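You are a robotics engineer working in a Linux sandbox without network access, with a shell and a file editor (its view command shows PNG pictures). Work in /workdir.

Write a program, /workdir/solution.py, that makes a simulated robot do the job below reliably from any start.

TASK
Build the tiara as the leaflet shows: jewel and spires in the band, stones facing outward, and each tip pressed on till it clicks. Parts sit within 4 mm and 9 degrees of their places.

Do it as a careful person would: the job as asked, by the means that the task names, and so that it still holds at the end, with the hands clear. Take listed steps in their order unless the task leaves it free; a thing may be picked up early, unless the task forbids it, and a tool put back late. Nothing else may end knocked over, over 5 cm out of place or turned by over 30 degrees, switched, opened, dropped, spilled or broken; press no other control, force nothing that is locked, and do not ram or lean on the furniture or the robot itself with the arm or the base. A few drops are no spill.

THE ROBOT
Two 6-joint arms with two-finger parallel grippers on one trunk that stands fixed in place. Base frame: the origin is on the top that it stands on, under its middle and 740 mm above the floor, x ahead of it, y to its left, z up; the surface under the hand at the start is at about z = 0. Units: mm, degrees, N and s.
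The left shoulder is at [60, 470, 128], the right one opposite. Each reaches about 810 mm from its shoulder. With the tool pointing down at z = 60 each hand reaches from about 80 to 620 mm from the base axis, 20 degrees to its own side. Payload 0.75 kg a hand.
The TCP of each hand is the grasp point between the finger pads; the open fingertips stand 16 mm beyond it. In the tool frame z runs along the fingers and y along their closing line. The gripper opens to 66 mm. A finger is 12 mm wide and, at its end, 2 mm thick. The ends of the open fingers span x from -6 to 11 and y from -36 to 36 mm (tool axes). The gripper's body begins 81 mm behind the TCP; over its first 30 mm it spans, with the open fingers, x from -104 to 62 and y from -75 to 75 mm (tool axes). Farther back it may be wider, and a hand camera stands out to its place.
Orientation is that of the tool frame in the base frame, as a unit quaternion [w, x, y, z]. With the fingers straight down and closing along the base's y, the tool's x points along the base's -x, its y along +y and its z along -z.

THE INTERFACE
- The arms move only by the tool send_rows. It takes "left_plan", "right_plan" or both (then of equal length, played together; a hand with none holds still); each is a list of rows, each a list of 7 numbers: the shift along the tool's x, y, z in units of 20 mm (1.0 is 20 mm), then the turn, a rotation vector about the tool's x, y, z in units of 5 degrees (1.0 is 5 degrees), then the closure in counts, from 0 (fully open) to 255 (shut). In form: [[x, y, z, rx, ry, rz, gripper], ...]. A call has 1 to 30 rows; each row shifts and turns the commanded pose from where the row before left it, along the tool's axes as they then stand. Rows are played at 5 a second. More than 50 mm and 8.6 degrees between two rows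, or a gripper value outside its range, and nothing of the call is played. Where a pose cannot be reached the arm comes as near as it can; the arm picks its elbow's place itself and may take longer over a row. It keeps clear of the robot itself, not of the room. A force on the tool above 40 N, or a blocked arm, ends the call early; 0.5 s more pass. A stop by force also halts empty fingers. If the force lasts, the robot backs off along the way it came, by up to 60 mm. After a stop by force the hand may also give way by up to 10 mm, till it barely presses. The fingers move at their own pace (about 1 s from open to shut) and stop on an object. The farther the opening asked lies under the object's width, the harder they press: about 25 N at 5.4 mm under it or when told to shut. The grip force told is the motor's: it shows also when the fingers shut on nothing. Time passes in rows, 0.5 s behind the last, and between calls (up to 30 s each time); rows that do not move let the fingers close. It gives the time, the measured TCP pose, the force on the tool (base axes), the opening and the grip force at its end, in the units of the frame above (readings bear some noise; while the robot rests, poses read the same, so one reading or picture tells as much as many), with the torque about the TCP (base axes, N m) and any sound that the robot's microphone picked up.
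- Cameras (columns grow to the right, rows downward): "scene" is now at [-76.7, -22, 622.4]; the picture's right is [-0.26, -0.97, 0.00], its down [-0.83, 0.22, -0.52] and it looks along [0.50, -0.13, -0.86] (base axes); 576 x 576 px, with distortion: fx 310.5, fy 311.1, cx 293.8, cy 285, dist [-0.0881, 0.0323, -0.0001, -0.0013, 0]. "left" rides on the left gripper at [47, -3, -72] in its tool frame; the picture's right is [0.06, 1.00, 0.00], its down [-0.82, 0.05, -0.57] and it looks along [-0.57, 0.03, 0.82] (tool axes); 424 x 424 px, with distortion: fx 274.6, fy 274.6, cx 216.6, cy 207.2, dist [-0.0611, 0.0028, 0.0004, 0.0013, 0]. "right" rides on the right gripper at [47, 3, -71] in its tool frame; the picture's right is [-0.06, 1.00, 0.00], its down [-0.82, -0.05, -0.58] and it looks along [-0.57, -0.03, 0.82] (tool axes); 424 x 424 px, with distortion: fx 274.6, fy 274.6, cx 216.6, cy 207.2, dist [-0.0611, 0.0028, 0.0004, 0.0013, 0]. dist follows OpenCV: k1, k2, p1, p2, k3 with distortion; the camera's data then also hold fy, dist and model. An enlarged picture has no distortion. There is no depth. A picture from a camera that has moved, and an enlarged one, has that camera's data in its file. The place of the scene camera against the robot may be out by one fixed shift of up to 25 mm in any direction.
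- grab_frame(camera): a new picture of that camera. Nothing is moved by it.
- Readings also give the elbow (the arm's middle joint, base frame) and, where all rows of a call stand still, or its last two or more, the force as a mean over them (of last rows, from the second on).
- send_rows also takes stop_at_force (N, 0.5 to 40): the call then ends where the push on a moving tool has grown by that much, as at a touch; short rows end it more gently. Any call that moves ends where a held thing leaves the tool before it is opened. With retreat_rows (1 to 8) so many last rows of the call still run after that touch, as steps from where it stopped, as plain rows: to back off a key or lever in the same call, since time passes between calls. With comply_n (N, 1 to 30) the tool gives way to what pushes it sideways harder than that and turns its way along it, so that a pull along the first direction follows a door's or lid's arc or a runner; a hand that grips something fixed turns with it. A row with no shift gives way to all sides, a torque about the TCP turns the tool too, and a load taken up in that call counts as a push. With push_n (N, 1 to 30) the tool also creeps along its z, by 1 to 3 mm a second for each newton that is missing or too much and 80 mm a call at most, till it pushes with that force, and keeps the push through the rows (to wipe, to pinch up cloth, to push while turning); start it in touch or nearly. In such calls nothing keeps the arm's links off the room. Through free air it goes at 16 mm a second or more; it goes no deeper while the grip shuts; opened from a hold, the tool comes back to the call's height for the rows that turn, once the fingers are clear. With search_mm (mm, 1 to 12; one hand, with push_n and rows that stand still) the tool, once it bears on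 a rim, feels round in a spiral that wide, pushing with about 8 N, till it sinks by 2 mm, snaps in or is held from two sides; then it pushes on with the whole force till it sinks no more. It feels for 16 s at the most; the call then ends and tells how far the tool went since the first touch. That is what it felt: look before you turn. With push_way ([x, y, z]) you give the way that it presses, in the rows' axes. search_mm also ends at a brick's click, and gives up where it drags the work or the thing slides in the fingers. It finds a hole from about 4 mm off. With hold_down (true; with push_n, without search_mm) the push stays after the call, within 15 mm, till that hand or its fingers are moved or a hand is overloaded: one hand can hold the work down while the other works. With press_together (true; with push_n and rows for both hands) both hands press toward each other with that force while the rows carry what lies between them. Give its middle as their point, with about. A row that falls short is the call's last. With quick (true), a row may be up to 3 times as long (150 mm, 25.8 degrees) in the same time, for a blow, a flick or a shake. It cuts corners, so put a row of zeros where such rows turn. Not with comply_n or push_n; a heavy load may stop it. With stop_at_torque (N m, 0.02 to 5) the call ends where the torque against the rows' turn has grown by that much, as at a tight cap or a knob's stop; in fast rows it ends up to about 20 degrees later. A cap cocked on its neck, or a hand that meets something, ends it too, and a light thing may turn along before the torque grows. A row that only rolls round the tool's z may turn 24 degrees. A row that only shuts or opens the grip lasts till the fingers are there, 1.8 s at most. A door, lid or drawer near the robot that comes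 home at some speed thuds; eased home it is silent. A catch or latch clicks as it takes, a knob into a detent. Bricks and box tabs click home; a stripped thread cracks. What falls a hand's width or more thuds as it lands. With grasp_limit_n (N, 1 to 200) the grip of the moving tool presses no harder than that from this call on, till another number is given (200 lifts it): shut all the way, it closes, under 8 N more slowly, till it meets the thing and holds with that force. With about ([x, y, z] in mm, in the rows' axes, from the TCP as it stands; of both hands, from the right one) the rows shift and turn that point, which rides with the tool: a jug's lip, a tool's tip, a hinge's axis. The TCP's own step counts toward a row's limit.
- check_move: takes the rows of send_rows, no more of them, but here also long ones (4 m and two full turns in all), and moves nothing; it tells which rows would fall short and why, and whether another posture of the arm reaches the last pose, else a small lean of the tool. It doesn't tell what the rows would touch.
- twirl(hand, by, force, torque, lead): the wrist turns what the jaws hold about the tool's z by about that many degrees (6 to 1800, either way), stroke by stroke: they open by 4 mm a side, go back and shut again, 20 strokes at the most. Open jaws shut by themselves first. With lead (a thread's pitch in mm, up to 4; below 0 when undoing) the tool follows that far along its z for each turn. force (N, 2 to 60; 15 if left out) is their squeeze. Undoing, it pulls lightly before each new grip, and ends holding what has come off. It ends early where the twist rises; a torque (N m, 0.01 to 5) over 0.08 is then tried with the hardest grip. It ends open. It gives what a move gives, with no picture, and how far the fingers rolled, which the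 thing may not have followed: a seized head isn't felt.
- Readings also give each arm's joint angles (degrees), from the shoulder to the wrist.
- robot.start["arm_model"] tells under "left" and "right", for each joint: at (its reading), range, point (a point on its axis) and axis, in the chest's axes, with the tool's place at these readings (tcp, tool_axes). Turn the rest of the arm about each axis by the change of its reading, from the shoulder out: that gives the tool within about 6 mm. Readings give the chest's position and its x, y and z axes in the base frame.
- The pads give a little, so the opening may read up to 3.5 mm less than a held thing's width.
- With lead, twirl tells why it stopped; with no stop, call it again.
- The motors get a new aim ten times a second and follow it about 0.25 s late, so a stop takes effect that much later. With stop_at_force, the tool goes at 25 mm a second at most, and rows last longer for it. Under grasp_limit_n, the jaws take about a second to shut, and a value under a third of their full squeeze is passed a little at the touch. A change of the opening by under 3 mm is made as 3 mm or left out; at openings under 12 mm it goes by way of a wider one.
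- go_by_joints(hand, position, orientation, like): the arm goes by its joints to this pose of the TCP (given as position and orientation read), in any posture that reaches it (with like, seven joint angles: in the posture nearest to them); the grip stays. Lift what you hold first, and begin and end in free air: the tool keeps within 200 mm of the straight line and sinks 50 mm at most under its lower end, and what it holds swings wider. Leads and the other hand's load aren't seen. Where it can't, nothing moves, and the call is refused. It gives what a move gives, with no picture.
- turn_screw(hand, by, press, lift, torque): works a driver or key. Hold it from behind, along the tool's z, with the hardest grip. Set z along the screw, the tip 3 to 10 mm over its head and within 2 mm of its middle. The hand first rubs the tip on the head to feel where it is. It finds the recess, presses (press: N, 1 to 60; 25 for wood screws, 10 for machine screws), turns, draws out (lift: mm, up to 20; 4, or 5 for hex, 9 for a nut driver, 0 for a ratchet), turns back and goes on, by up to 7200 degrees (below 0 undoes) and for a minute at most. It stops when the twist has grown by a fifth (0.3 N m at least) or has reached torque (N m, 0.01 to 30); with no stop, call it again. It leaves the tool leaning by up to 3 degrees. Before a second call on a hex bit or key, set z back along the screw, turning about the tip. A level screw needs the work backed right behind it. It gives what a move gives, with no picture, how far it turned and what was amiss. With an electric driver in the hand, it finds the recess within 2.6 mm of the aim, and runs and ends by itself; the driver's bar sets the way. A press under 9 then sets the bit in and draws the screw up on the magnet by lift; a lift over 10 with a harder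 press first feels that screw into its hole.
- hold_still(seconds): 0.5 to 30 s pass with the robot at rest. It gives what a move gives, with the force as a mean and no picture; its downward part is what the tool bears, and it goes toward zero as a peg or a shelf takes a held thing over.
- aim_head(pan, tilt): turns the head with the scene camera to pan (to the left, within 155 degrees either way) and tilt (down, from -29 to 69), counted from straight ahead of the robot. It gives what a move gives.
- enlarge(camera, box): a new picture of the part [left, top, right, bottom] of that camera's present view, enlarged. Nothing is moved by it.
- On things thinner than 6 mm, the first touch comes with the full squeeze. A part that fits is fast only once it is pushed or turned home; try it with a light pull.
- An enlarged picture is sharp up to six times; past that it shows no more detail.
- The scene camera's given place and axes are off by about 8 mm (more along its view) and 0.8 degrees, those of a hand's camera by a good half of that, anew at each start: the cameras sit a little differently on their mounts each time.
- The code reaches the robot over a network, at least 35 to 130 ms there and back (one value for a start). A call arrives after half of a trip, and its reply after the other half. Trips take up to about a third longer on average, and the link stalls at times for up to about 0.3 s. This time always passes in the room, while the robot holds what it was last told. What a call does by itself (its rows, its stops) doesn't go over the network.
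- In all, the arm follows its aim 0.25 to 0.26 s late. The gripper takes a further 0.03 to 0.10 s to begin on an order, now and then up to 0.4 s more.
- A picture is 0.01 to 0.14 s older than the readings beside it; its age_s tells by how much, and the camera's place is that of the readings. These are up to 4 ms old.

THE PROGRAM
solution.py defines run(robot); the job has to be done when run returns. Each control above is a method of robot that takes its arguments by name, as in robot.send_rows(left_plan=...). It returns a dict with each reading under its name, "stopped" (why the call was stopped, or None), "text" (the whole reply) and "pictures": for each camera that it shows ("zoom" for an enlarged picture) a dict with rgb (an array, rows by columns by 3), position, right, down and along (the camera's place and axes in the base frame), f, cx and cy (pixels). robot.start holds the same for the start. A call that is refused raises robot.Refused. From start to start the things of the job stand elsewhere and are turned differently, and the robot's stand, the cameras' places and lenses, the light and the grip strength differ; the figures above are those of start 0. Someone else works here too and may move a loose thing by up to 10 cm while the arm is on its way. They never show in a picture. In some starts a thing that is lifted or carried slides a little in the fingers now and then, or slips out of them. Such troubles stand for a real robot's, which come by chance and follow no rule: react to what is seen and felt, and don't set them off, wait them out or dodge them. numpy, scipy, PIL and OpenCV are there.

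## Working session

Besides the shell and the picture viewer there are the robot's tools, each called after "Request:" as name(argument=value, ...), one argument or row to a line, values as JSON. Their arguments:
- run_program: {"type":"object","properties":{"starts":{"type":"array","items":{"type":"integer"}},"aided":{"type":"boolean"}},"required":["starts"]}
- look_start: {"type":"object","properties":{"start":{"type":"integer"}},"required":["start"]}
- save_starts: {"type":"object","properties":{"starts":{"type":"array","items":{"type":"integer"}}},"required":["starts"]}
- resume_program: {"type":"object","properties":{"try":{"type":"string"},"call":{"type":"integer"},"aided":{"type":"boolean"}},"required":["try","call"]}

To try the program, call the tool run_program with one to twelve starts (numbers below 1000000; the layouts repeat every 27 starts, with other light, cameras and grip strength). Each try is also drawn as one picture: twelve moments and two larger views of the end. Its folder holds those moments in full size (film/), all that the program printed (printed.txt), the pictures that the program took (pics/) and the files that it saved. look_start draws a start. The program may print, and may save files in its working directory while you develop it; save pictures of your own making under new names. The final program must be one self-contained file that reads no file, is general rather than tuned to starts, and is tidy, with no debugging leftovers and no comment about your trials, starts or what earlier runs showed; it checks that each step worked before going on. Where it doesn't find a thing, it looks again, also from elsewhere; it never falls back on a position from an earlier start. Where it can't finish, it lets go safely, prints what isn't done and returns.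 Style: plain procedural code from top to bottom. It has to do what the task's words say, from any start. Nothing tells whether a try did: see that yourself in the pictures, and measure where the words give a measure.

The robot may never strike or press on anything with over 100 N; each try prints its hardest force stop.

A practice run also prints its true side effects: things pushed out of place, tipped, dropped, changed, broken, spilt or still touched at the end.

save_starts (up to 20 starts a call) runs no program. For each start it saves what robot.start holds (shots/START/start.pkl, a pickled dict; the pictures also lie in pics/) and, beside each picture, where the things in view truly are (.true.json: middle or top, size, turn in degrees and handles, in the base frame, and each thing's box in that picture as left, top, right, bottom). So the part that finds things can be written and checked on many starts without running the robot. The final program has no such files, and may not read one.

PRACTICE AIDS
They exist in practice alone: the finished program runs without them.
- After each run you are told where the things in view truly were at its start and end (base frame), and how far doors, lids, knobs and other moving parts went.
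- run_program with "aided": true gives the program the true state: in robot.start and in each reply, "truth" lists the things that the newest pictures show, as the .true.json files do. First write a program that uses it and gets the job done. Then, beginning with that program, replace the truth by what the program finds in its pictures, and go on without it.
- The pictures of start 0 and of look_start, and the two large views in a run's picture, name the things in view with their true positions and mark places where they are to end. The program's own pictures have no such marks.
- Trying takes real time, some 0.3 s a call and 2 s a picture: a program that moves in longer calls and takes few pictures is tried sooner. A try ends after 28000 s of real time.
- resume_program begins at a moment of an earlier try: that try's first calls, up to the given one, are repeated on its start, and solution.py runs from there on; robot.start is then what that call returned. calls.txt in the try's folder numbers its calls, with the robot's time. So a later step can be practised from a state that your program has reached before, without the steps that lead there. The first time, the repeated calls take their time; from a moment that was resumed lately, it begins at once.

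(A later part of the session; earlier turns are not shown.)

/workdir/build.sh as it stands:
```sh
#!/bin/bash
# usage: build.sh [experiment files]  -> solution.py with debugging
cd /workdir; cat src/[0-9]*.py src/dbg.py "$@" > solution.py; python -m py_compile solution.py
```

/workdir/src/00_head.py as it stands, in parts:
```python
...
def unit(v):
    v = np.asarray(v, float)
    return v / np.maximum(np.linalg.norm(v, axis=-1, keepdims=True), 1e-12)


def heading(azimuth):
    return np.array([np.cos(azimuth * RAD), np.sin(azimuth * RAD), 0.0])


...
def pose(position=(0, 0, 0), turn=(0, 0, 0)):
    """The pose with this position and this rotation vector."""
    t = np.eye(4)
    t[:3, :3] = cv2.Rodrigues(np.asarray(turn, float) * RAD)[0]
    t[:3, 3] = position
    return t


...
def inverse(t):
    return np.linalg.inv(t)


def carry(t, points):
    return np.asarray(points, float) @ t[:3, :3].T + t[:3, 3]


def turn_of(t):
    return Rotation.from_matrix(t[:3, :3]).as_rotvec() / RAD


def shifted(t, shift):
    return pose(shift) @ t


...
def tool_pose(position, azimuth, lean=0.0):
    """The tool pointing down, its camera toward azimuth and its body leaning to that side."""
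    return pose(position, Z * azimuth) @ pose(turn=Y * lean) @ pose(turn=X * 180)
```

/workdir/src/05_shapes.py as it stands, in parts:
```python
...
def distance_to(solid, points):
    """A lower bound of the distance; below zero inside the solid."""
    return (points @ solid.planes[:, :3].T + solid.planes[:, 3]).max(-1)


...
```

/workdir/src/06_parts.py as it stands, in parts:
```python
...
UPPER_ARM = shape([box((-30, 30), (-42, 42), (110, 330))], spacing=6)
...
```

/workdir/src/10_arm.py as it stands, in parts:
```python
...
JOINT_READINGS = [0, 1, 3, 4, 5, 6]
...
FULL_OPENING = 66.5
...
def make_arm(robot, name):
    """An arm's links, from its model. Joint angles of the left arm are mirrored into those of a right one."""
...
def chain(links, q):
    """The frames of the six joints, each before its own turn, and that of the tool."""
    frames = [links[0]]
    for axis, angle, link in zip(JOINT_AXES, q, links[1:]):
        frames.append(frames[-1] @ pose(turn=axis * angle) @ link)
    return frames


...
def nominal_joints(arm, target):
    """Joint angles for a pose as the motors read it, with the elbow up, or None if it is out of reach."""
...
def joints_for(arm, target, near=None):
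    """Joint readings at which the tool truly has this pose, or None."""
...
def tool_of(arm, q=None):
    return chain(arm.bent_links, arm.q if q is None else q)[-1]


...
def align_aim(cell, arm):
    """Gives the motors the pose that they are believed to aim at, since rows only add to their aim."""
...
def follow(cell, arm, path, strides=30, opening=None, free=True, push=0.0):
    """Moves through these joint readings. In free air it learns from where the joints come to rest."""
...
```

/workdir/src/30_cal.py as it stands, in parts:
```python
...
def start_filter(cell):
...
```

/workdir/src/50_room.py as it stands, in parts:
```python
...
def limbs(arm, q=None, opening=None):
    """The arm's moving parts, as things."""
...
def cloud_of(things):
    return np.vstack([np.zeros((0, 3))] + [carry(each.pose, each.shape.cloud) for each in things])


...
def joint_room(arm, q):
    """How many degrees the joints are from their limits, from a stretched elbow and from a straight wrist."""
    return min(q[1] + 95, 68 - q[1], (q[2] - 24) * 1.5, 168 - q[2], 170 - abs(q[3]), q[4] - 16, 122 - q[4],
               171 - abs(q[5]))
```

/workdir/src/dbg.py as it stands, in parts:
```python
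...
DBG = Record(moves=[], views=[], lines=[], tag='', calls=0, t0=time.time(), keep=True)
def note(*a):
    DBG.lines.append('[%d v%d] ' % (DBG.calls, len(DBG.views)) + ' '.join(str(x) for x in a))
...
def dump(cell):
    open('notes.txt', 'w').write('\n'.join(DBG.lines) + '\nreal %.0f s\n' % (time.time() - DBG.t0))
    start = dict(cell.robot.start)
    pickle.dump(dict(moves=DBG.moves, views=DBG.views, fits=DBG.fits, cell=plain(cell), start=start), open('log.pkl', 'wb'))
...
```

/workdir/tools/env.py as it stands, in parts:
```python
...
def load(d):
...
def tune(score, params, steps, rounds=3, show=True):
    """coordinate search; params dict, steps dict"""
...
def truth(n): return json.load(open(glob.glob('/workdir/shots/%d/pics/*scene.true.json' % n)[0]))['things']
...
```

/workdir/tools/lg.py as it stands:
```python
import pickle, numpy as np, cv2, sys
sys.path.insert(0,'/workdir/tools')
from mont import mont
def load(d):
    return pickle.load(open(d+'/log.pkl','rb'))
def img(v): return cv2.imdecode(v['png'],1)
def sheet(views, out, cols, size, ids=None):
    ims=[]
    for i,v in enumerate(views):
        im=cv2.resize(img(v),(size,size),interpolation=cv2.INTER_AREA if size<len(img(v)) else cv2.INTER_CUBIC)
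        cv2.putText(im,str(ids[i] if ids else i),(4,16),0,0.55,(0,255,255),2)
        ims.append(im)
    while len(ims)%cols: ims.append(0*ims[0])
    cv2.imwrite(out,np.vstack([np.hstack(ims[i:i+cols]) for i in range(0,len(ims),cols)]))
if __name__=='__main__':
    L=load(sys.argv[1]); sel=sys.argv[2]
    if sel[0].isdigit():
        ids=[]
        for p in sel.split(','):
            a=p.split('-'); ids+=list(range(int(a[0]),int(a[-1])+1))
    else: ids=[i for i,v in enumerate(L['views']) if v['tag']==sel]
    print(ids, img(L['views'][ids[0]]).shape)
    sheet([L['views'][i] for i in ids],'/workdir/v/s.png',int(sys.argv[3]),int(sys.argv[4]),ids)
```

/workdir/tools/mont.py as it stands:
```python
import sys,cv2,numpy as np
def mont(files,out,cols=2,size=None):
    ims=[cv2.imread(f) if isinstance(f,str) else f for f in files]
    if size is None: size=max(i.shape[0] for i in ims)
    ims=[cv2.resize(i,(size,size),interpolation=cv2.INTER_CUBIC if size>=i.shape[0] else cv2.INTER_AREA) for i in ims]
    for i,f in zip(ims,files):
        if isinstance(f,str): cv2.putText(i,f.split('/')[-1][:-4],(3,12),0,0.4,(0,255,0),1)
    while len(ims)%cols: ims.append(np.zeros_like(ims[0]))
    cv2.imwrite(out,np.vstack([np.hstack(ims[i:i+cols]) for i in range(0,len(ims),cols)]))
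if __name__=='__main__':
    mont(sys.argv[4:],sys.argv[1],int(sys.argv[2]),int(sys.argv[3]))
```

```bash
cd /workdir; export OMP_NUM_THREADS=1; python - <<'E'
exec(open('tools/env.py').read())
cell,V,M=load('runs/013_start10')
c2,_,_=load('runs/015_start10')
wall=c2.walls[1]
for m in M:
    if 69<m['call']<80:
        a=cell.right; F=chain(a.links,m['q']); T=F[1]@pose(turn=Y*m['q'][1])
        print(m['call'],m['q'].round(1),m['extra'].get('stopped','') and 'STOP','elbow',F[2][:3,3].round(0),'model dist %.0f'%distance_to(wall,carry(T,UPPER_ARM.cloud)).min(), 'corner', carry(T,(0,0,300)).round(0))
E
ls runs/006_start0 runs/006_start10; grep -i "block\|leant" runs/006_start*/printed.txt | head -5 | cut -c1-250; python tools/lg.py runs/015_start8 0,5,15,16 2 700
```

```text
70 [ 40.5 -14.5 117.5  -1.5  79.4   0.1] None elbow [  47. -481.  433.] model dist -10 corner [   3. -519.  418.]
71 [ 41.1 -15.2 118.2  -2.6  80.4   1. ] None elbow [  44. -484.  433.] model dist -13 corner [   1. -522.  418.]
72 [ 48.9 -21.3 128.7   1.4  44.   -2.4] None elbow [  25. -510.  429.] model dist -44 corner [ -12. -552.  408.]
73 [ 48.4 -20.  131.    3.   41.4  -0.3] None elbow [  29. -505.  430.] model dist -39 corner [  -8. -547.  410.]
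74 [ 48.  -18.9 131.7   4.1  40.8   0.6] None elbow [  33. -500.  431.] model dist -34 corner [  -5. -542.  412.]
75 [ 50.  -22.3 128.4  -0.6  45.   -2.7] STOP elbow [  22. -515.  428.] model dist -50 corner [ -13. -557.  406.]
76 [ 50.  -22.3 126.8  -1.4  46.   -4.5] STOP elbow [  22. -515.  428.] model dist -50 corner [ -13. -557.  406.]
77 [ 70.8  12.6  92.1 -33.6  86.4 110.2] None elbow [ 101. -353.  408.] model dist 76 corner [  82. -408.  421.]
78 [ 70.   14.6  89.7 -35.2  88.7 111.9] None elbow [ 106. -345.  403.] model dist 79 corner [  86. -399.  418.]
79 [ 69.5  15.5  88.8 -36.3  89.7 113.2] None elbow [ 108. -341.  401.] model dist 81 corner [  88. -395.  417.]
runs/006_start0:
calls.txt
film
film.png
log.pkl
pics
printed.txt
solution.py

runs/006_start10:
calls.txt
film
film.png
log.pkl
pics
printed.txt
solution.py
runs/006_start0/printed.txt:STOP  stopped in row 8 (right hand): the arm was blocked; the commanded pose is now the measured one
runs/006_start0/printed.txt:STOP cal stopped in row 5 (right hand): the arm was blocked (upper arm on something outside); the commanded pose is now the measured one
runs/006_start0/printed.txt:STOP cal stopped in row 10 (right hand): the arm was blocked (upper arm on something outside); the commanded pose is now the measured one
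runs/006_start0/printed.txt:STOP cal stopped in row 24 (right hand): the arm was blocked (upper arm on something outside); the commanded pose is now the measured one
runs/006_start0/printed.txt:STOP cal stopped in row 4 (right hand): the arm was blocked (upper arm on something outside); the commanded pose is now the measured one
[0, 5, 15, 16] (576, 576, 3)
```

View /workdir/v/s.png

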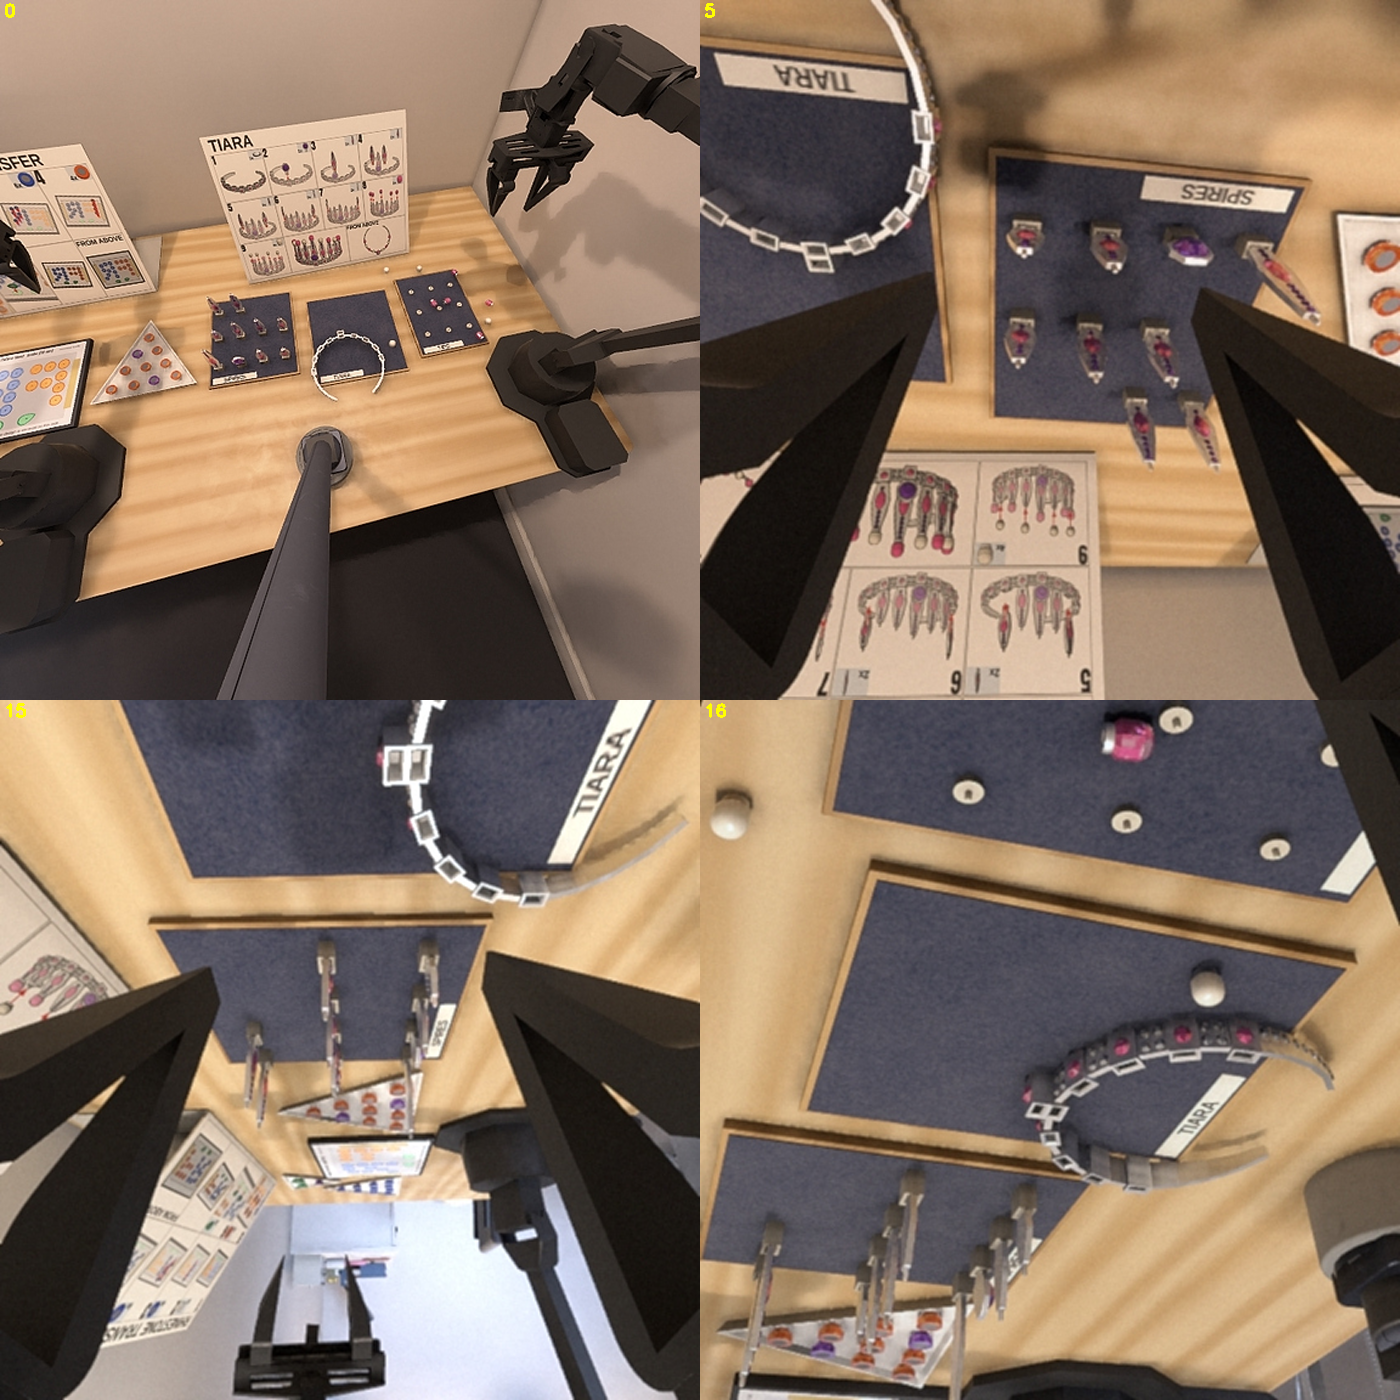

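```bash
cd /workdir; export OMP_NUM_THREADS=1; python - <<'E'
exec(open('tools/env.py').read())
for n in (0,10):
    L=pickle.load(open('runs/006_start%d/log.pkl'%n,'rb'))
    c2,_,_=load('runs/015_start%d'%n); a=c2.right; wall=c2.walls[1]
    items=L if isinstance(L,list) else L.get('log') or list(L.values())[0]
    for r in items:
        r=r if isinstance(r,dict) else next((x for x in r if isinstance(x,dict)),{})
        r=r.get('r',r)
        if r.get('stopped'):
            q=np.array(r['right_joint angles'])[JOINT_READINGS]
            F=chain(a.bent_links,q); T=F[1]@pose(turn=Y*q[1])
            print(n,q.round(1),r['stopped'][:60],'elbow',F[2][:3,3].round(0),'model dist %.0f'%distance_to(wall,carry(T,UPPER_ARM.cloud)).min(), 'corner', carry(T,(0,0,300)).round(0), '%.0f'%distance_to(wall,carry(T,(0,0,300))))
    print(type(L), list(items[5].keys())[:12] if isinstance(items[5],dict) else type(items[5]))
E
```

```text
0 [ 28.9 -30.2 108.8  -0.1 101.9  28.8] stopped in row 8 (right hand): the arm was blocked; the comm elbow [ -28. -518.  417.] model dist -19 corner [ -73. -543.  387.] 37
0 [ 63.1 -22.2 104.3   2.7 113.4  84.4] stopped in row 24 (right hand): the arm was blocked (upper a elbow [  33. -521.  429.] model dist -44 corner [   9. -570.  406.] 9
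0 [ 33.3 -27.8 118.6   7.   99.3 120.1] stopped in row 4 (right hand): the arm was blocked (upper ar elbow [ -14. -517.  421.] model dist -24 corner [ -58. -547.  393.] 33
0 [ 34.1 -27.5 118.5   7.2  99.7 119.4] stopped in row 4 (right hand): the arm was blocked (upper ar elbow [ -12. -517.  422.] model dist -25 corner [ -55. -548.  394.] 32
0 [ 28.  -30.8 115.    6.2 106.   43.4] stopped in row 15 (right hand): the arm was blocked (upper a elbow [ -32. -518.  416.] model dist -18 corner [ -76. -542.  386.] 37
<class 'dict'> <class 'tuple'>
10 [ 50.7 -22.1 121.5  -4.9  77.9  19.4] stopped in row 27 (right hand): the arm was blocked (upper a elbow [  21. -516.  428.] model dist -50 corner [ -14. -558.  405.] 6
<class 'dict'> <class 'tuple'>
```

```bash
cd /workdir; cat > e10.py <<'E'
import re
def run(robot):
    cell = Record(robot=robot, parts=[])
    cell.left, cell.right = cell.arms = [make_arm(robot, 'left'), make_arm(robot, 'right')]
    start_filter(cell)
    try: body(cell)
    finally: dump(cell)
def ask(cell, arm, qs, tag):
    lead = list(np.linspace(arm.aim, qs[0], 6)[1:-1]); qs = lead + qs
    rows, last = [], chain(arm.links, arm.aim)[-1]
    for q in qs:
        t = chain(arm.links, q)[-1]
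        step = inverse(last) @ t; rows.append([*map(float, step[:3, 3] / 20), *map(float, turn_of(step) / 5), arm.grip]); last = t
    try: r = cell.robot.check_move(**{arm.name + '_plan': rows})
    except cell.robot.Refused as e: note('REF', e); return
    m = re.search(r'\(row (\d+): ([^;]*);', r['text'])
    DBG.fits.append((tag, qs, m and int(m[1]) - 1, m and m[2], r['text']))
def body(cell):
    for arm, y in ((cell.left, 400), (cell.right, -410)):
        tool = tool_of(arm)
        poses = (shifted(tool, Z * max(0, 220 - tool[2, 3])), tool_pose((310, y, 240), 180))
        follow(cell, arm, [joints_for(arm, each) for each in poses], 32, FULL_OPENING, free=False); align_aim(cell, arm)
    R = cell.right; sh = R.links[0][:3, 3] * [1, 1, 0]
    for d, z in ((0, 22), (50, 22), (20, 60)):
        for az in range(0, 360, 45):
            for lean in (0, 25, 42, -25, -42):
                qs = [nominal_joints(R, tool_pose(sh + heading(d) * r + Z * z, d + az + (12 if az == 0 else 1), lean)) for r in range(340, 90, -10)]
                qs = [q for q in qs if q is not None]
                qs = [q for q in qs if joint_room(R, q) > -6 and np.abs(q - qs[0])[[3, 5]].max() < 100]
                if len(qs) > 3: ask(cell, R, qs, (d, z, az, lean))
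    for q5 in range(-165, 170, 30):
        ask(cell, R, [np.array([20, 0, 70, 0, q4, q5], float) for q4 in range(80, 126, 3)], ('wrist', q5))
    for az in range(0, 360, 45):
        qs = [nominal_joints(R, tool_pose((x, -60, 30), az, 10)) for x in range(300, 60, -10)]
        if all(q is not None for q in qs): ask(cell, R, qs, ('pole', az))
E
./build.sh e10.py
```

```text
(no output)
```

Request:
run_program(
  starts=[17],
)

```text
start 17: the program ran to its end; ended at 15 s after 143 calls; force stops 0; side effects: none; picture: runs/016_start17/film.png
truly, at the start (base frame, mm): tiara band middle [319.0, -165.0, 17.0], turned -90.0 degrees; front jewel middle [286.0, 74.0, 29.0], turned -91.0 degrees; shortest spire middle [287.0, -20.0, 33.0], turned -91.0 degrees; short spire middle [355.0, -21.0, 38.0], turned -91.0 degrees; medium spire middle [357.0, 73.0, 42.0], turned -91.0 degrees; tall spire middle [425.0, 71.0, 47.0], turned -91.0 degrees; tallest spire middle [292.0, 121.0, 53.0], turned -91.0 degrees; tall spire middle [426.0, 118.0, 47.0], turned -91.0 degrees; medium spire middle [356.0, 26.0, 42.0], turned -91.0 degrees; short spire middle [288.0, 27.0, 38.0], turned -91.0 degrees; shortest spire middle [358.0, 120.0, 33.0], turned -91.0 degrees; crystal tip middle [427.0, -273.0, 9.0], turned 66.0 degrees; pearl tip middle [199.0, -480.0, 8.0], turned 107.0 degrees; crystal tip middle [439.0, -492.0, 7.0], turned -146.0 degrees; pearl tip middle [397.0, -444.0, 16.0], turned 67.0 degrees; crystal tip middle [474.0, -168.0, 7.0], turned 45.0 degrees
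truly, at the end (base frame, mm): tiara band middle [319.0, -165.0, 17.0], turned -90.0 degrees; front jewel middle [286.0, 74.0, 29.0], turned -91.0 degrees; shortest spire middle [287.0, -20.0, 33.0], turned -91.0 degrees; short spire middle [355.0, -21.0, 38.0], turned -91.0 degrees; medium spire middle [357.0, 73.0, 42.0], turned -91.0 degrees; tall spire middle [425.0, 71.0, 47.0], turned -91.0 degrees; tallest spire middle [292.0, 121.0, 53.0], turned -91.0 degrees; tall spire middle [426.0, 118.0, 47.0], turned -91.0 degrees; medium spire middle [356.0, 26.0, 42.0], turned -91.0 degrees; short spire middle [288.0, 27.0, 38.0], turned -91.0 degrees; shortest spire middle [358.0, 120.0, 33.0], turned -91.0 degrees; pearl tip middle [199.0, -480.0, 8.0], turned 107.0 degrees; crystal tip middle [439.0, -492.0, 7.0], turned -146.0 degrees; pearl tip middle [397.0, -444.0, 16.0], turned 67.0 degrees; crystal tip middle [474.0, -168.0, 7.0], turned 45.0 degrees; pearl tip middle [189.0, -191.0, 8.0], turned 48.0 degrees
```

```bash
cd /workdir; export OMP_NUM_THREADS=1; cat > t10.py <<'E'
exec(open('tools/env.py').read())
F=pickle.load(open('runs/016_start17/log.pkl','rb'))['fits']
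cell,_,_=load('runs/014_start17'); a=cell.right; a.bent_links=a.links
for tag,qs,k,why,text in F:
    if k is None or k<5:
        q=qs[-1]; 
        if k is not None: print(tag,'early',k,why); continue
    else: q=qs[k]
    L=limbs(a,q,66); T=L[4].pose
    d=[[distance_to(w,cloud_of(p)).min() for w in (cell.walls[5],cell.walls[6],cell.walls[8])] for p in (L[:4],L[4:5],L[5:6])]
    d=np.array(d)
    if k is None and d.min()>8 and tag[0]!='wrist': continue
    print(tag,'-' if k is None else why[14:40],'r %.0f'%np.hypot(*(T[:2,3]-[60,-470])),q[[1,2,3,4,5]].round(0).astype(int).tolist(),d[:2,:2].round().astype(int).tolist(), int(d[:,2].min()) if tag[0]=='pole' else '')
E
python t10.py | cut -c1-130 | head -150
```

```text
(0, 22, 0, 0) meet the robot's body r 150 [-24, 157, 0, 47, 168] [[20, 47], [24, -36]] 
(0, 22, 0, 25) meet the robot's body r 120 [-9, 149, -3, 65, 175] [[-4, 40], [37, -8]] 
(0, 22, 0, 42)  end (1 is at the shoulder r 120 [5, 141, -4, 75, 177] [[-7, 36], [53, 30]] 
(0, 22, 0, -25) meet the robot's body r 260 [-14, 154, 25, 17, 140] [[90, 120], [15, 30]] 
(0, 22, 0, -42) meet the robot's body r 270 [-11, 163, 125, 19, 36] [[77, 115], [-9, 8]] 
(0, 22, 45, 0) meet the robot's body r 160 [-22, 156, 0, 46, 134] [[5, 26], [10, 12]] 
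(0, 22, 45, 25) meet the robot's body r 150 [-7, 147, -14, 63, 159] [[2, 39], [33, 25]] 
(0, 22, 45, 42) meet the robot's body r 140 [5, 141, -16, 73, 167] [[-8, 36], [42, 39]] 
(0, 22, 45, -25) meet the robot's body r 190 [-21, 160, 39, 39, 79] [[8, 26], [0, 9]] 
(0, 22, 45, -42) meet the robot's body r 210 [-10, 161, 65, 47, 40] [[9, 39], [-4, 18]] 
(0, 22, 90, 0) meet the robot's body r 160 [-22, 156, 0, 46, 89] [[-2, 20], [6, 6]] 
(0, 22, 90, 25) meet the robot's body r 170 [-12, 152, -28, 54, 135] [[7, 30], [11, 13]] 
(0, 22, 90, 42) meet the robot's body r 170 [0, 149, -36, 65, 153] [[7, 34], [10, 22]] 
(0, 22, 90, -25) meet the robot's body r 180 [-10, 150, 28, 55, 45] [[16, 39], [20, 25]] 
(0, 22, 90, -42) meet the robot's body r 180 [2, 147, 36, 65, 27] [[16, 45], [21, 34]] 
(0, 22, 135, 0) meet the robot's body r 160 [-22, 156, 0, 46, 44] [[6, 26], [15, 21]] 
(0, 22, 135, 25) meet the robot's body r 190 [-22, 161, -39, 38, 99] [[9, 26], [6, 12]] 
(0, 22, 135, 42) meet the robot's body r 200 [-12, 163, -65, 47, 140] [[-1, 27], [-10, 5]] 
(0, 22, 135, -25) meet the robot's body r 150 [-6, 146, 13, 63, 20] [[0, 42], [38, 42]] 
(0, 22, 135, -42) meet the robot's body r 140 [6, 141, 15, 74, 13] [[-12, 32], [46, 52]] 
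(0, 22, 180, 0) meet the robot's body r 130 [-30, 161, 0, 49, -1] [[8, 36], [1, -9]] 
(0, 22, 180, 25) meet the robot's body r 190 [-32, 167, 2, 20, -4] [[42, 64], [-2, 7]] 
(0, 22, 180, 42) - r 220 [-25, 173, 170, 10, -173] [[44, 79], [-3, -25]] 
(0, 22, 180, -25) meet the robot's body r 110 [-11, 151, 0, 65, 0] [[-12, 31], [19, 6]] 
(0, 22, 180, -42) meet the robot's body r 110 [4, 143, 0, 75, 0] [[-14, 29], [33, 31]] 
(0, 22, 225, 0) meet the robot's body r 160 [-22, 156, 0, 46, -46] [[5, 24], [20, 20]] 
(0, 22, 225, 25) meet the robot's body r 190 [-21, 160, 39, 39, -101] [[8, 25], [5, 10]] 
(0, 22, 225, 42) meet the robot's body r 210 [-10, 161, 65, 47, -140] [[9, 38], [-2, 16]] 
(0, 22, 225, -25) meet the robot's body r 150 [-7, 147, -14, 63, -21] [[-1, 41], [41, 43]] 
(0, 22, 225, -42) meet the robot's body r 140 [5, 141, -16, 73, -13] [[-12, 31], [46, 52]] 
(0, 22, 270, 0) meet the robot's body r 160 [-22, 156, 0, 46, -91] [[-2, 21], [6, 6]] 
(0, 22, 270, 25) meet the robot's body r 170 [-11, 152, 27, 55, -136] [[8, 30], [12, 14]] 
(0, 22, 270, 42) meet the robot's body r 180 [2, 147, 36, 65, -153] [[16, 44], [22, 33]] 
(0, 22, 270, -25) meet the robot's body r 170 [-12, 152, -28, 54, -45] [[7, 29], [11, 16]] 
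(0, 22, 270, -42) meet the robot's body r 170 [0, 149, -36, 65, -27] [[7, 34], [10, 26]] 
(0, 22, 315, 0) meet the robot's body r 160 [-22, 156, 0, 46, -136] [[6, 28], [12, 10]] 
(0, 22, 315, 25) meet the robot's body r 140 [-8, 148, 13, 63, -160] [[-6, 32], [27, 14]] 
(0, 22, 315, 42) meet the robot's body r 140 [6, 141, 15, 74, -167] [[-7, 37], [45, 41]] 
(0, 22, 315, -25) meet the robot's body r 190 [-22, 161, -39, 38, -81] [[9, 27], [2, 8]] 
(0, 22, 315, -42) meet the robot's body r 210 [-11, 162, -67, 46, -41] [[8, 37], [-5, 15]] 
(50, 22, 0, 0) meet the robot's body r 150 [-24, 157, 0, 47, 168] [[21, 48], [24, -35]] 
(50, 22, 0, 25) meet the robot's body r 100 [-13, 153, -3, 65, 175] [[-21, 21], [22, -24]] 
(50, 22, 0, 42)  end (1 is at the shoulder r 120 [5, 141, -4, 75, 177] [[-6, 37], [57, 33]] 
(50, 22, 0, -25) meet the robot's body r 260 [-14, 154, 25, 17, 140] [[93, 123], [14, 30]] 
(50, 22, 0, -42) meet the robot's body r 270 [-11, 163, 125, 19, 36] [[80, 119], [-10, 10]] 
(50, 22, 45, 0) meet the robot's body r 160 [-22, 156, 0, 46, 134] [[6, 27], [10, 15]] 
(50, 22, 45, 25) meet the robot's body r 130 [-10, 150, -13, 63, 160] [[-14, 20], [15, 5]] 
(50, 22, 45, 42) meet the robot's body r 130 [4, 143, -16, 73, 167] [[-15, 28], [31, 32]] 
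(50, 22, 45, -25) meet the robot's body r 190 [-21, 160, 39, 39, 79] [[10, 29], [2, 11]] 
(50, 22, 45, -42) meet the robot's body r 220 [-8, 160, 67, 46, 41] [[16, 45], [4, 27]] 
(50, 22, 90, 0) meet the robot's body r 170 [-20, 154, 0, 46, 89] [[6, 30], [9, 16]] 
(50, 22, 90, 25) meet the robot's body r 170 [-12, 152, -28, 54, 135] [[7, 32], [12, 16]] 
(50, 22, 90, 42) meet the robot's body r 160 [-1, 150, -35, 65, 154] [[-1, 27], [-1, 13]] 
(50, 22, 90, -25) meet the robot's body r 170 [-11, 152, 27, 55, 44] [[6, 29], [10, 14]] 
(50, 22, 90, -42) meet the robot's body r 170 [1, 148, 35, 65, 26] [[6, 32], [15, 24]] 
(50, 22, 135, 0) meet the robot's body r 170 [-20, 154, 0, 46, 44] [[12, 33], [23, 31]] 
(50, 22, 135, 25) meet the robot's body r 190 [-22, 161, -39, 38, 99] [[7, 27], [4, 10]] 
(50, 22, 135, 42) meet the robot's body r 210 [-11, 162, -67, 46, 139] [[10, 39], [-1, 17]] 
(50, 22, 135, -25) meet the robot's body r 150 [-6, 146, 13, 63, 20] [[-3, 40], [39, 45]] 
(50, 22, 135, -42) meet the robot's body r 140 [6, 141, 15, 74, 13] [[-14, 29], [48, 49]] 
(50, 22, 180, 0) meet the robot's body r 130 [-30, 161, 0, 49, -1] [[8, 35], [1, -10]] 
(50, 22, 180, 25) meet the robot's body r 200 [-29, 165, 2, 19, -4] [[50, 73], [4, 13]] 
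(50, 22, 180, 42) - r 220 [-25, 173, 170, 10, -173] [[44, 79], [-1, -25]] 
(50, 22, 180, -25) meet the robot's body r 110 [-11, 151, 0, 65, 0] [[-12, 31], [17, 4]] 
(50, 22, 180, -42) meet the robot's body r 110 [4, 143, 0, 75, 0] [[-14, 29], [32, 30]] 
(50, 22, 225, 0) meet the robot's body r 160 [-22, 156, 0, 46, -46] [[7, 25], [20, 19]] 
(50, 22, 225, 25) meet the robot's body r 190 [-21, 160, 39, 39, -101] [[10, 28], [7, 12]] 
(50, 22, 225, 42) meet the robot's body r 210 [-10, 161, 65, 47, -140] [[7, 34], [-2, 14]] 
(50, 22, 225, -25) meet the robot's body r 140 [-8, 148, -13, 63, -20] [[-8, 31], [31, 31]] 
(50, 22, 225, -42) meet the robot's body r 130 [4, 143, -16, 73, -13] [[-19, 23], [35, 45]] 
(50, 22, 270, 0) meet the robot's body r 170 [-20, 154, 0, 46, -91] [[7, 31], [9, 14]] 
(50, 22, 270, 25) meet the robot's body r 170 [-11, 152, 27, 55, -136] [[6, 31], [10, 14]] 
(50, 22, 270, 42) meet the robot's body r 170 [1, 148, 35, 65, -154] [[6, 32], [15, 23]] 
(50, 22, 270, -25) meet the robot's body r 170 [-12, 152, -28, 54, -45] [[7, 32], [12, 18]] 
(50, 22, 270, -42) meet the robot's body r 160 [-1, 150, -35, 65, -26] [[-1, 27], [-1, 16]] 
(50, 22, 315, 0) meet the robot's body r 170 [-20, 154, 0, 46, -136] [[13, 35], [19, 18]] 
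(50, 22, 315, 25) meet the robot's body r 150 [-6, 146, 13, 63, -160] [[1, 40], [37, 25]] 
(50, 22, 315, 42) meet the robot's body r 140 [6, 141, 15, 74, -167] [[-9, 34], [47, 37]] 
(50, 22, 315, -25) meet the robot's body r 190 [-22, 161, -39, 38, -81] [[7, 28], [0, 7]] 
(50, 22, 315, -42) meet the robot's body r 220 [-9, 161, -68, 45, -42] [[19, 50], [4, 26]] 
(20, 60, 0, 0) meet the robot's body r 130 [-37, 156, 0, 61, 168] [[16, 25], [44, -33]] 
(20, 60, 0, 25) meet the robot's body r 120 [-16, 146, -3, 75, 174] [[3, 36], [56, 1]] 
(20, 60, 0, 42) meet the robot's body r 130 [0, 137, -4, 85, 176] [[10, 44], [81, 45]] 
(20, 60, 0, -25) meet the robot's body r 200 [-37, 160, 15, 35, 149] [[58, 61], [11, -24]] 
(20, 60, 0, -42) meet the robot's body r 270 [-23, 160, 77, 16, 85] [[97, 117], [14, 13]] 
(20, 60, 45, 0) meet the robot's body r 160 [-29, 151, 0, 58, 134] [[23, 25], [44, 11]] 
(20, 60, 45, 25) meet the robot's body r 150 [-14, 144, -13, 72, 156] [[15, 33], [53, 24]] 
(20, 60, 45, 42) meet the robot's body r 140 [-2, 139, -16, 82, 164] [[5, 36], [60, 44]] 
(20, 60, 45, -25) meet the robot's body r 170 [-35, 159, 31, 53, 87] [[14, 14], [21, -5]] 
(20, 60, 45, -42) meet the robot's body r 190 [-24, 161, 52, 58, 55] [[16, 23], [4, 0]] 
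(20, 60, 90, 0) meet the robot's body r 160 [-29, 151, 0, 58, 89] [[18, 26], [44, 9]] 
(20, 60, 90, 25) meet the robot's body r 160 [-21, 150, -24, 65, 130] [[17, 27], [27, 10]] 
(20, 60, 90, 42) meet the robot's body r 160 [-10, 148, -33, 74, 148] [[12, 28], [22, 10]] 
(20, 60, 90, -25) meet the robot's body r 160 [-21, 150, 24, 66, 49] [[18, 26], [32, 9]] 
(20, 60, 90, -42) meet the robot's body r 160 [-9, 148, 32, 74, 31] [[13, 26], [27, 10]] 
(20, 60, 135, 0) meet the robot's body r 150 [-32, 153, 0, 59, 44] [[13, 13], [39, 10]] 
(20, 60, 135, 25) meet the robot's body r 160 [-38, 160, -30, 55, 91] [[6, 2], [17, -16]] 
(20, 60, 135, 42) meet the robot's body r 190 [-26, 162, -53, 57, 124] [[15, 22], [7, 0]] 
(20, 60, 135, -25) meet the robot's body r 140 [-15, 145, 12, 73, 22] [[3, 27], [49, 37]] 
(20, 60, 135, -42) meet the robot's body r 140 [-2, 139, 15, 83, 15] [[4, 34], [66, 57]] 
(20, 60, 180, 0) meet the robot's body r 120 [-40, 157, 0, 63, -1] [[5, 20], [39, -17]] 
(20, 60, 180, 25) meet the robot's body r 140 [-60, 167, 1, 48, -3] [[16, 12], [4, -33]] 
(20, 60, 180, -25) meet the robot's body r 120 [-16, 146, 0, 75, 0] [[3, 35], [52, 19]] 
(20, 60, 180, -42) meet the robot's body r 120 [-2, 139, 0, 84, 0] [[3, 33], [66, 47]] 
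(20, 60, 225, 0) meet the robot's body r 150 [-32, 153, 0, 59, -46] [[13, 14], [41, 5]] 
(20, 60, 225, 25) meet the robot's body r 170 [-35, 159, 31, 53, -93] [[15, 12], [25, -6]] 
(20, 60, 225, 42) meet the robot's body r 190 [-24, 161, 52, 58, -125] [[14, 22], [16, -1]] 
(20, 60, 225, -25) meet the robot's body r 150 [-14, 144, -13, 72, -24] [[12, 35], [54, 44]] 
(20, 60, 225, -42) meet the robot's body r 150 [0, 138, -16, 82, -16] [[13, 45], [67, 62]] 
(20, 60, 270, 0) meet the robot's body r 160 [-29, 151, 0, 58, -91] [[18, 26], [44, 9]] 
(20, 60, 270, 25) meet the robot's body r 160 [-21, 150, 24, 66, -131] [[17, 26], [32, 9]] 
(20, 60, 270, 42) meet the robot's body r 160 [-9, 148, 32, 74, -149] [[13, 26], [27, 9]] 
(20, 60, 270, -25) meet the robot's body r 160 [-21, 150, -24, 65, -50] [[17, 27], [27, 10]] 
(20, 60, 270, -42) meet the robot's body r 160 [-10, 148, -33, 74, -32] [[12, 27], [22, 11]] 
(20, 60, 315, 0) meet the robot's body r 150 [-32, 153, 0, 59, -136] [[14, 14], [44, 6]] 
(20, 60, 315, 25) meet the robot's body r 130 [-17, 147, 12, 73, -159] [[-3, 18], [47, 11]] 
(20, 60, 315, 42) meet the robot's body r 140 [-2, 139, 15, 83, -165] [[5, 36], [65, 44]] 
(20, 60, 315, -25) meet the robot's body r 170 [-36, 159, -30, 53, -90] [[13, 13], [20, -8]] 
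(20, 60, 315, -42) meet the robot's body r 190 [-26, 162, -53, 57, -56] [[16, 24], [4, -2]] 
('wrist', -165) - r 290 [0, 70, 0, 125, -165] [[286, 193], [330, 227]] 
('wrist', -135) - r 290 [0, 70, 0, 125, -135] [[276, 181], [330, 228]] 
('wrist', -105) - r 290 [0, 70, 0, 125, -105] [[271, 178], [331, 228]] 
('wrist', -75) - r 290 [0, 70, 0, 125, -75] [[270, 178], [330, 224]] 
('wrist', -45) - r 290 [0, 70, 0, 125, -45] [[274, 183], [325, 225]] 
('wrist', -15) - r 290 [0, 70, 0, 125, -15] [[284, 198], [326, 226]] 
('wrist', 15) - r 290 [0, 70, 0, 125, 15] [[282, 194], [328, 225]] 
('wrist', 45) - r 290 [0, 70, 0, 125, 45] [[273, 181], [327, 224]] 
('wrist', 75) - r 290 [0, 70, 0, 125, 75] [[270, 178], [331, 225]] 
('wrist', 105) - r 290 [0, 70, 0, 125, 105] [[271, 178], [331, 228]] 
('wrist', 135) - r 290 [0, 70, 0, 125, 135] [[278, 183], [330, 229]] 
('wrist', 165) - r 290 [0, 70, 0, 125, 165] [[289, 197], [330, 228]] 
('pole', 0) - r 410 [20, 102, 12, 59, -102] [[209, 251], [204, 235]] -5
('pole', 45) meet the robot's body r 410 [24, 96, 7, 68, -144] [[232, 275], [233, 244]] -19
('pole', 90)  end (1 is at the shoulder r 410 [26, 94, 0, 71, 178] [[255, 299], [219, 229]] -22
('pole', 135) meet the robot's body r 410 [24, 96, -7, 67, 140] [[220, 264], [225, 254]] -27
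('pole', 180) - r 410 [20, 103, -12, 58, 100] [[210, 251], [205, 236]] -21
('pole', 225) meet the robot's body r 410 [16, 109, -10, 48, 52] [[214, 252], [212, 230]] -17
('pole', 270) - r 410 [15, 112, 0, 44, -2] [[239, 280], [199, 234]] 0
('pole', 315) meet the robot's body r 410 [16, 109, 10, 49, -56] [[203, 240], [206, 232]] -35
```

```bash
cd /workdir; export OMP_NUM_THREADS=1; cat > t10.py <<'E'
exec(open('tools/env.py').read())
F=pickle.load(open('runs/016_start17/log.pkl','rb'))['fits']
cell,_,_=load('runs/014_start17'); a=cell.right; a.bent_links=a.links
D=[]
for tag,qs,k,why,text in F:
    if k is None or k<5 or 'body' not in why or isinstance(tag[0],str) or qs[k][4]<24: continue
    P=[cloud_of(limbs(a,q,66)[:5])-[60,-470,0] for q in (qs[k-1],qs[k])]
    D.append((tag,[np.c_[np.hypot(p[:,0],p[:,1]),p[:,2]] for p in P]))
def dist(p,rz):
    def cone(r0,r1,h):
        n=unit([h,r0-r1]); return np.maximum((rz-[r0,0])@n,rz[:,1]-h).min()
    return min(cone(p['rf'],p['rf'],p['hf']),cone(p['r0'],p['r1'],p['hc']))
def sc(p):
    d=np.array([[dist(p,x) for x in P] for _,P in D])
    return -(np.maximum(d[:,1],0)**2*3+np.maximum(-d[:,0],0)**2).mean()
p=tune(sc,dict(rf=120,hf=35,r0=110,r1=95,hc=190),dict(rf=8,hf=10,r0=8,r1=8,hc=20),4)
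d=np.array([[dist(p,x) for x in P] for _,P in D])
print(np.percentile(d[:,1],[0,10,50,90,100]),np.percentile(d[:,0],[0,10,50,90,100]))
print([(t,round(x)) for (t,_),x in zip(D,d[:,1]) if x>3])
rs=[np.hypot(t['centre'][0]-60,t['centre'][1]+470) for n in range(27) for t in truth(n) if t['name'].endswith('tip')]
print(np.sort(rs)[:20].round())
E
python t10.py
```

```text
-21.895 {'rf': 112.0, 'hf': 65.0, 'r0': 62.0, 'r1': 47.0, 'hc': 150.0}
-14.619 {'rf': 116.0, 'hf': 70.0, 'r0': 42.0, 'r1': 47.0, 'hc': 140.0}
-13.204 {'rf': 114.0, 'hf': 75.0, 'r0': 40.0, 'r1': 47.0, 'hc': 140.0}
-11.829 {'rf': 112.0, 'hf': 75.0, 'r0': 40.0, 'r1': 47.0, 'hc': 140.0}
[-21.25 -11.57  -3.92   1.67   6.43] [-11.78  -4.04   4.42   9.08  13.61]
[((0, 22, 90, -25), 6), ((0, 22, 90, -42), 4), ((0, 22, 270, 42), 4), ((20, 60, 0, 42), 4), ((20, 60, 45, 0), 5), ((20, 60, 45, 25), 3), ((20, 60, 225, 25), 3)]
[134. 135. 138. 139. 139. 145. 148. 152. 152. 156. 157. 158. 159. 159. 160. 161. 170. 171. 173. 181.]
```

```bash
cd /workdir; export OMP_NUM_THREADS=1; python tools/lg.py runs/015_start13 grid 4 400; cp v/s.png v/a.png; python - <<'E'
import sys; sys.path.insert(0,'tools')
from lg import *
vs=[];ids=[]
for n in (0,2,3,13):
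    L=load('runs/015_start%d'%n)
    for i,v in enumerate(L['views']):
        if v['tag'].startswith('tip'): vs.append(v); ids.append('%d:%d %s'%(n,i,v['tag'].split('(')[1][:-1]))
sheet(vs,'v/s.png',7,228,ids); print(len(vs))
E
```

```text
[24, 25, 26, 27, 28, 29, 30, 31, 32, 33, 34, 35] (576, 576, 3)
33
```

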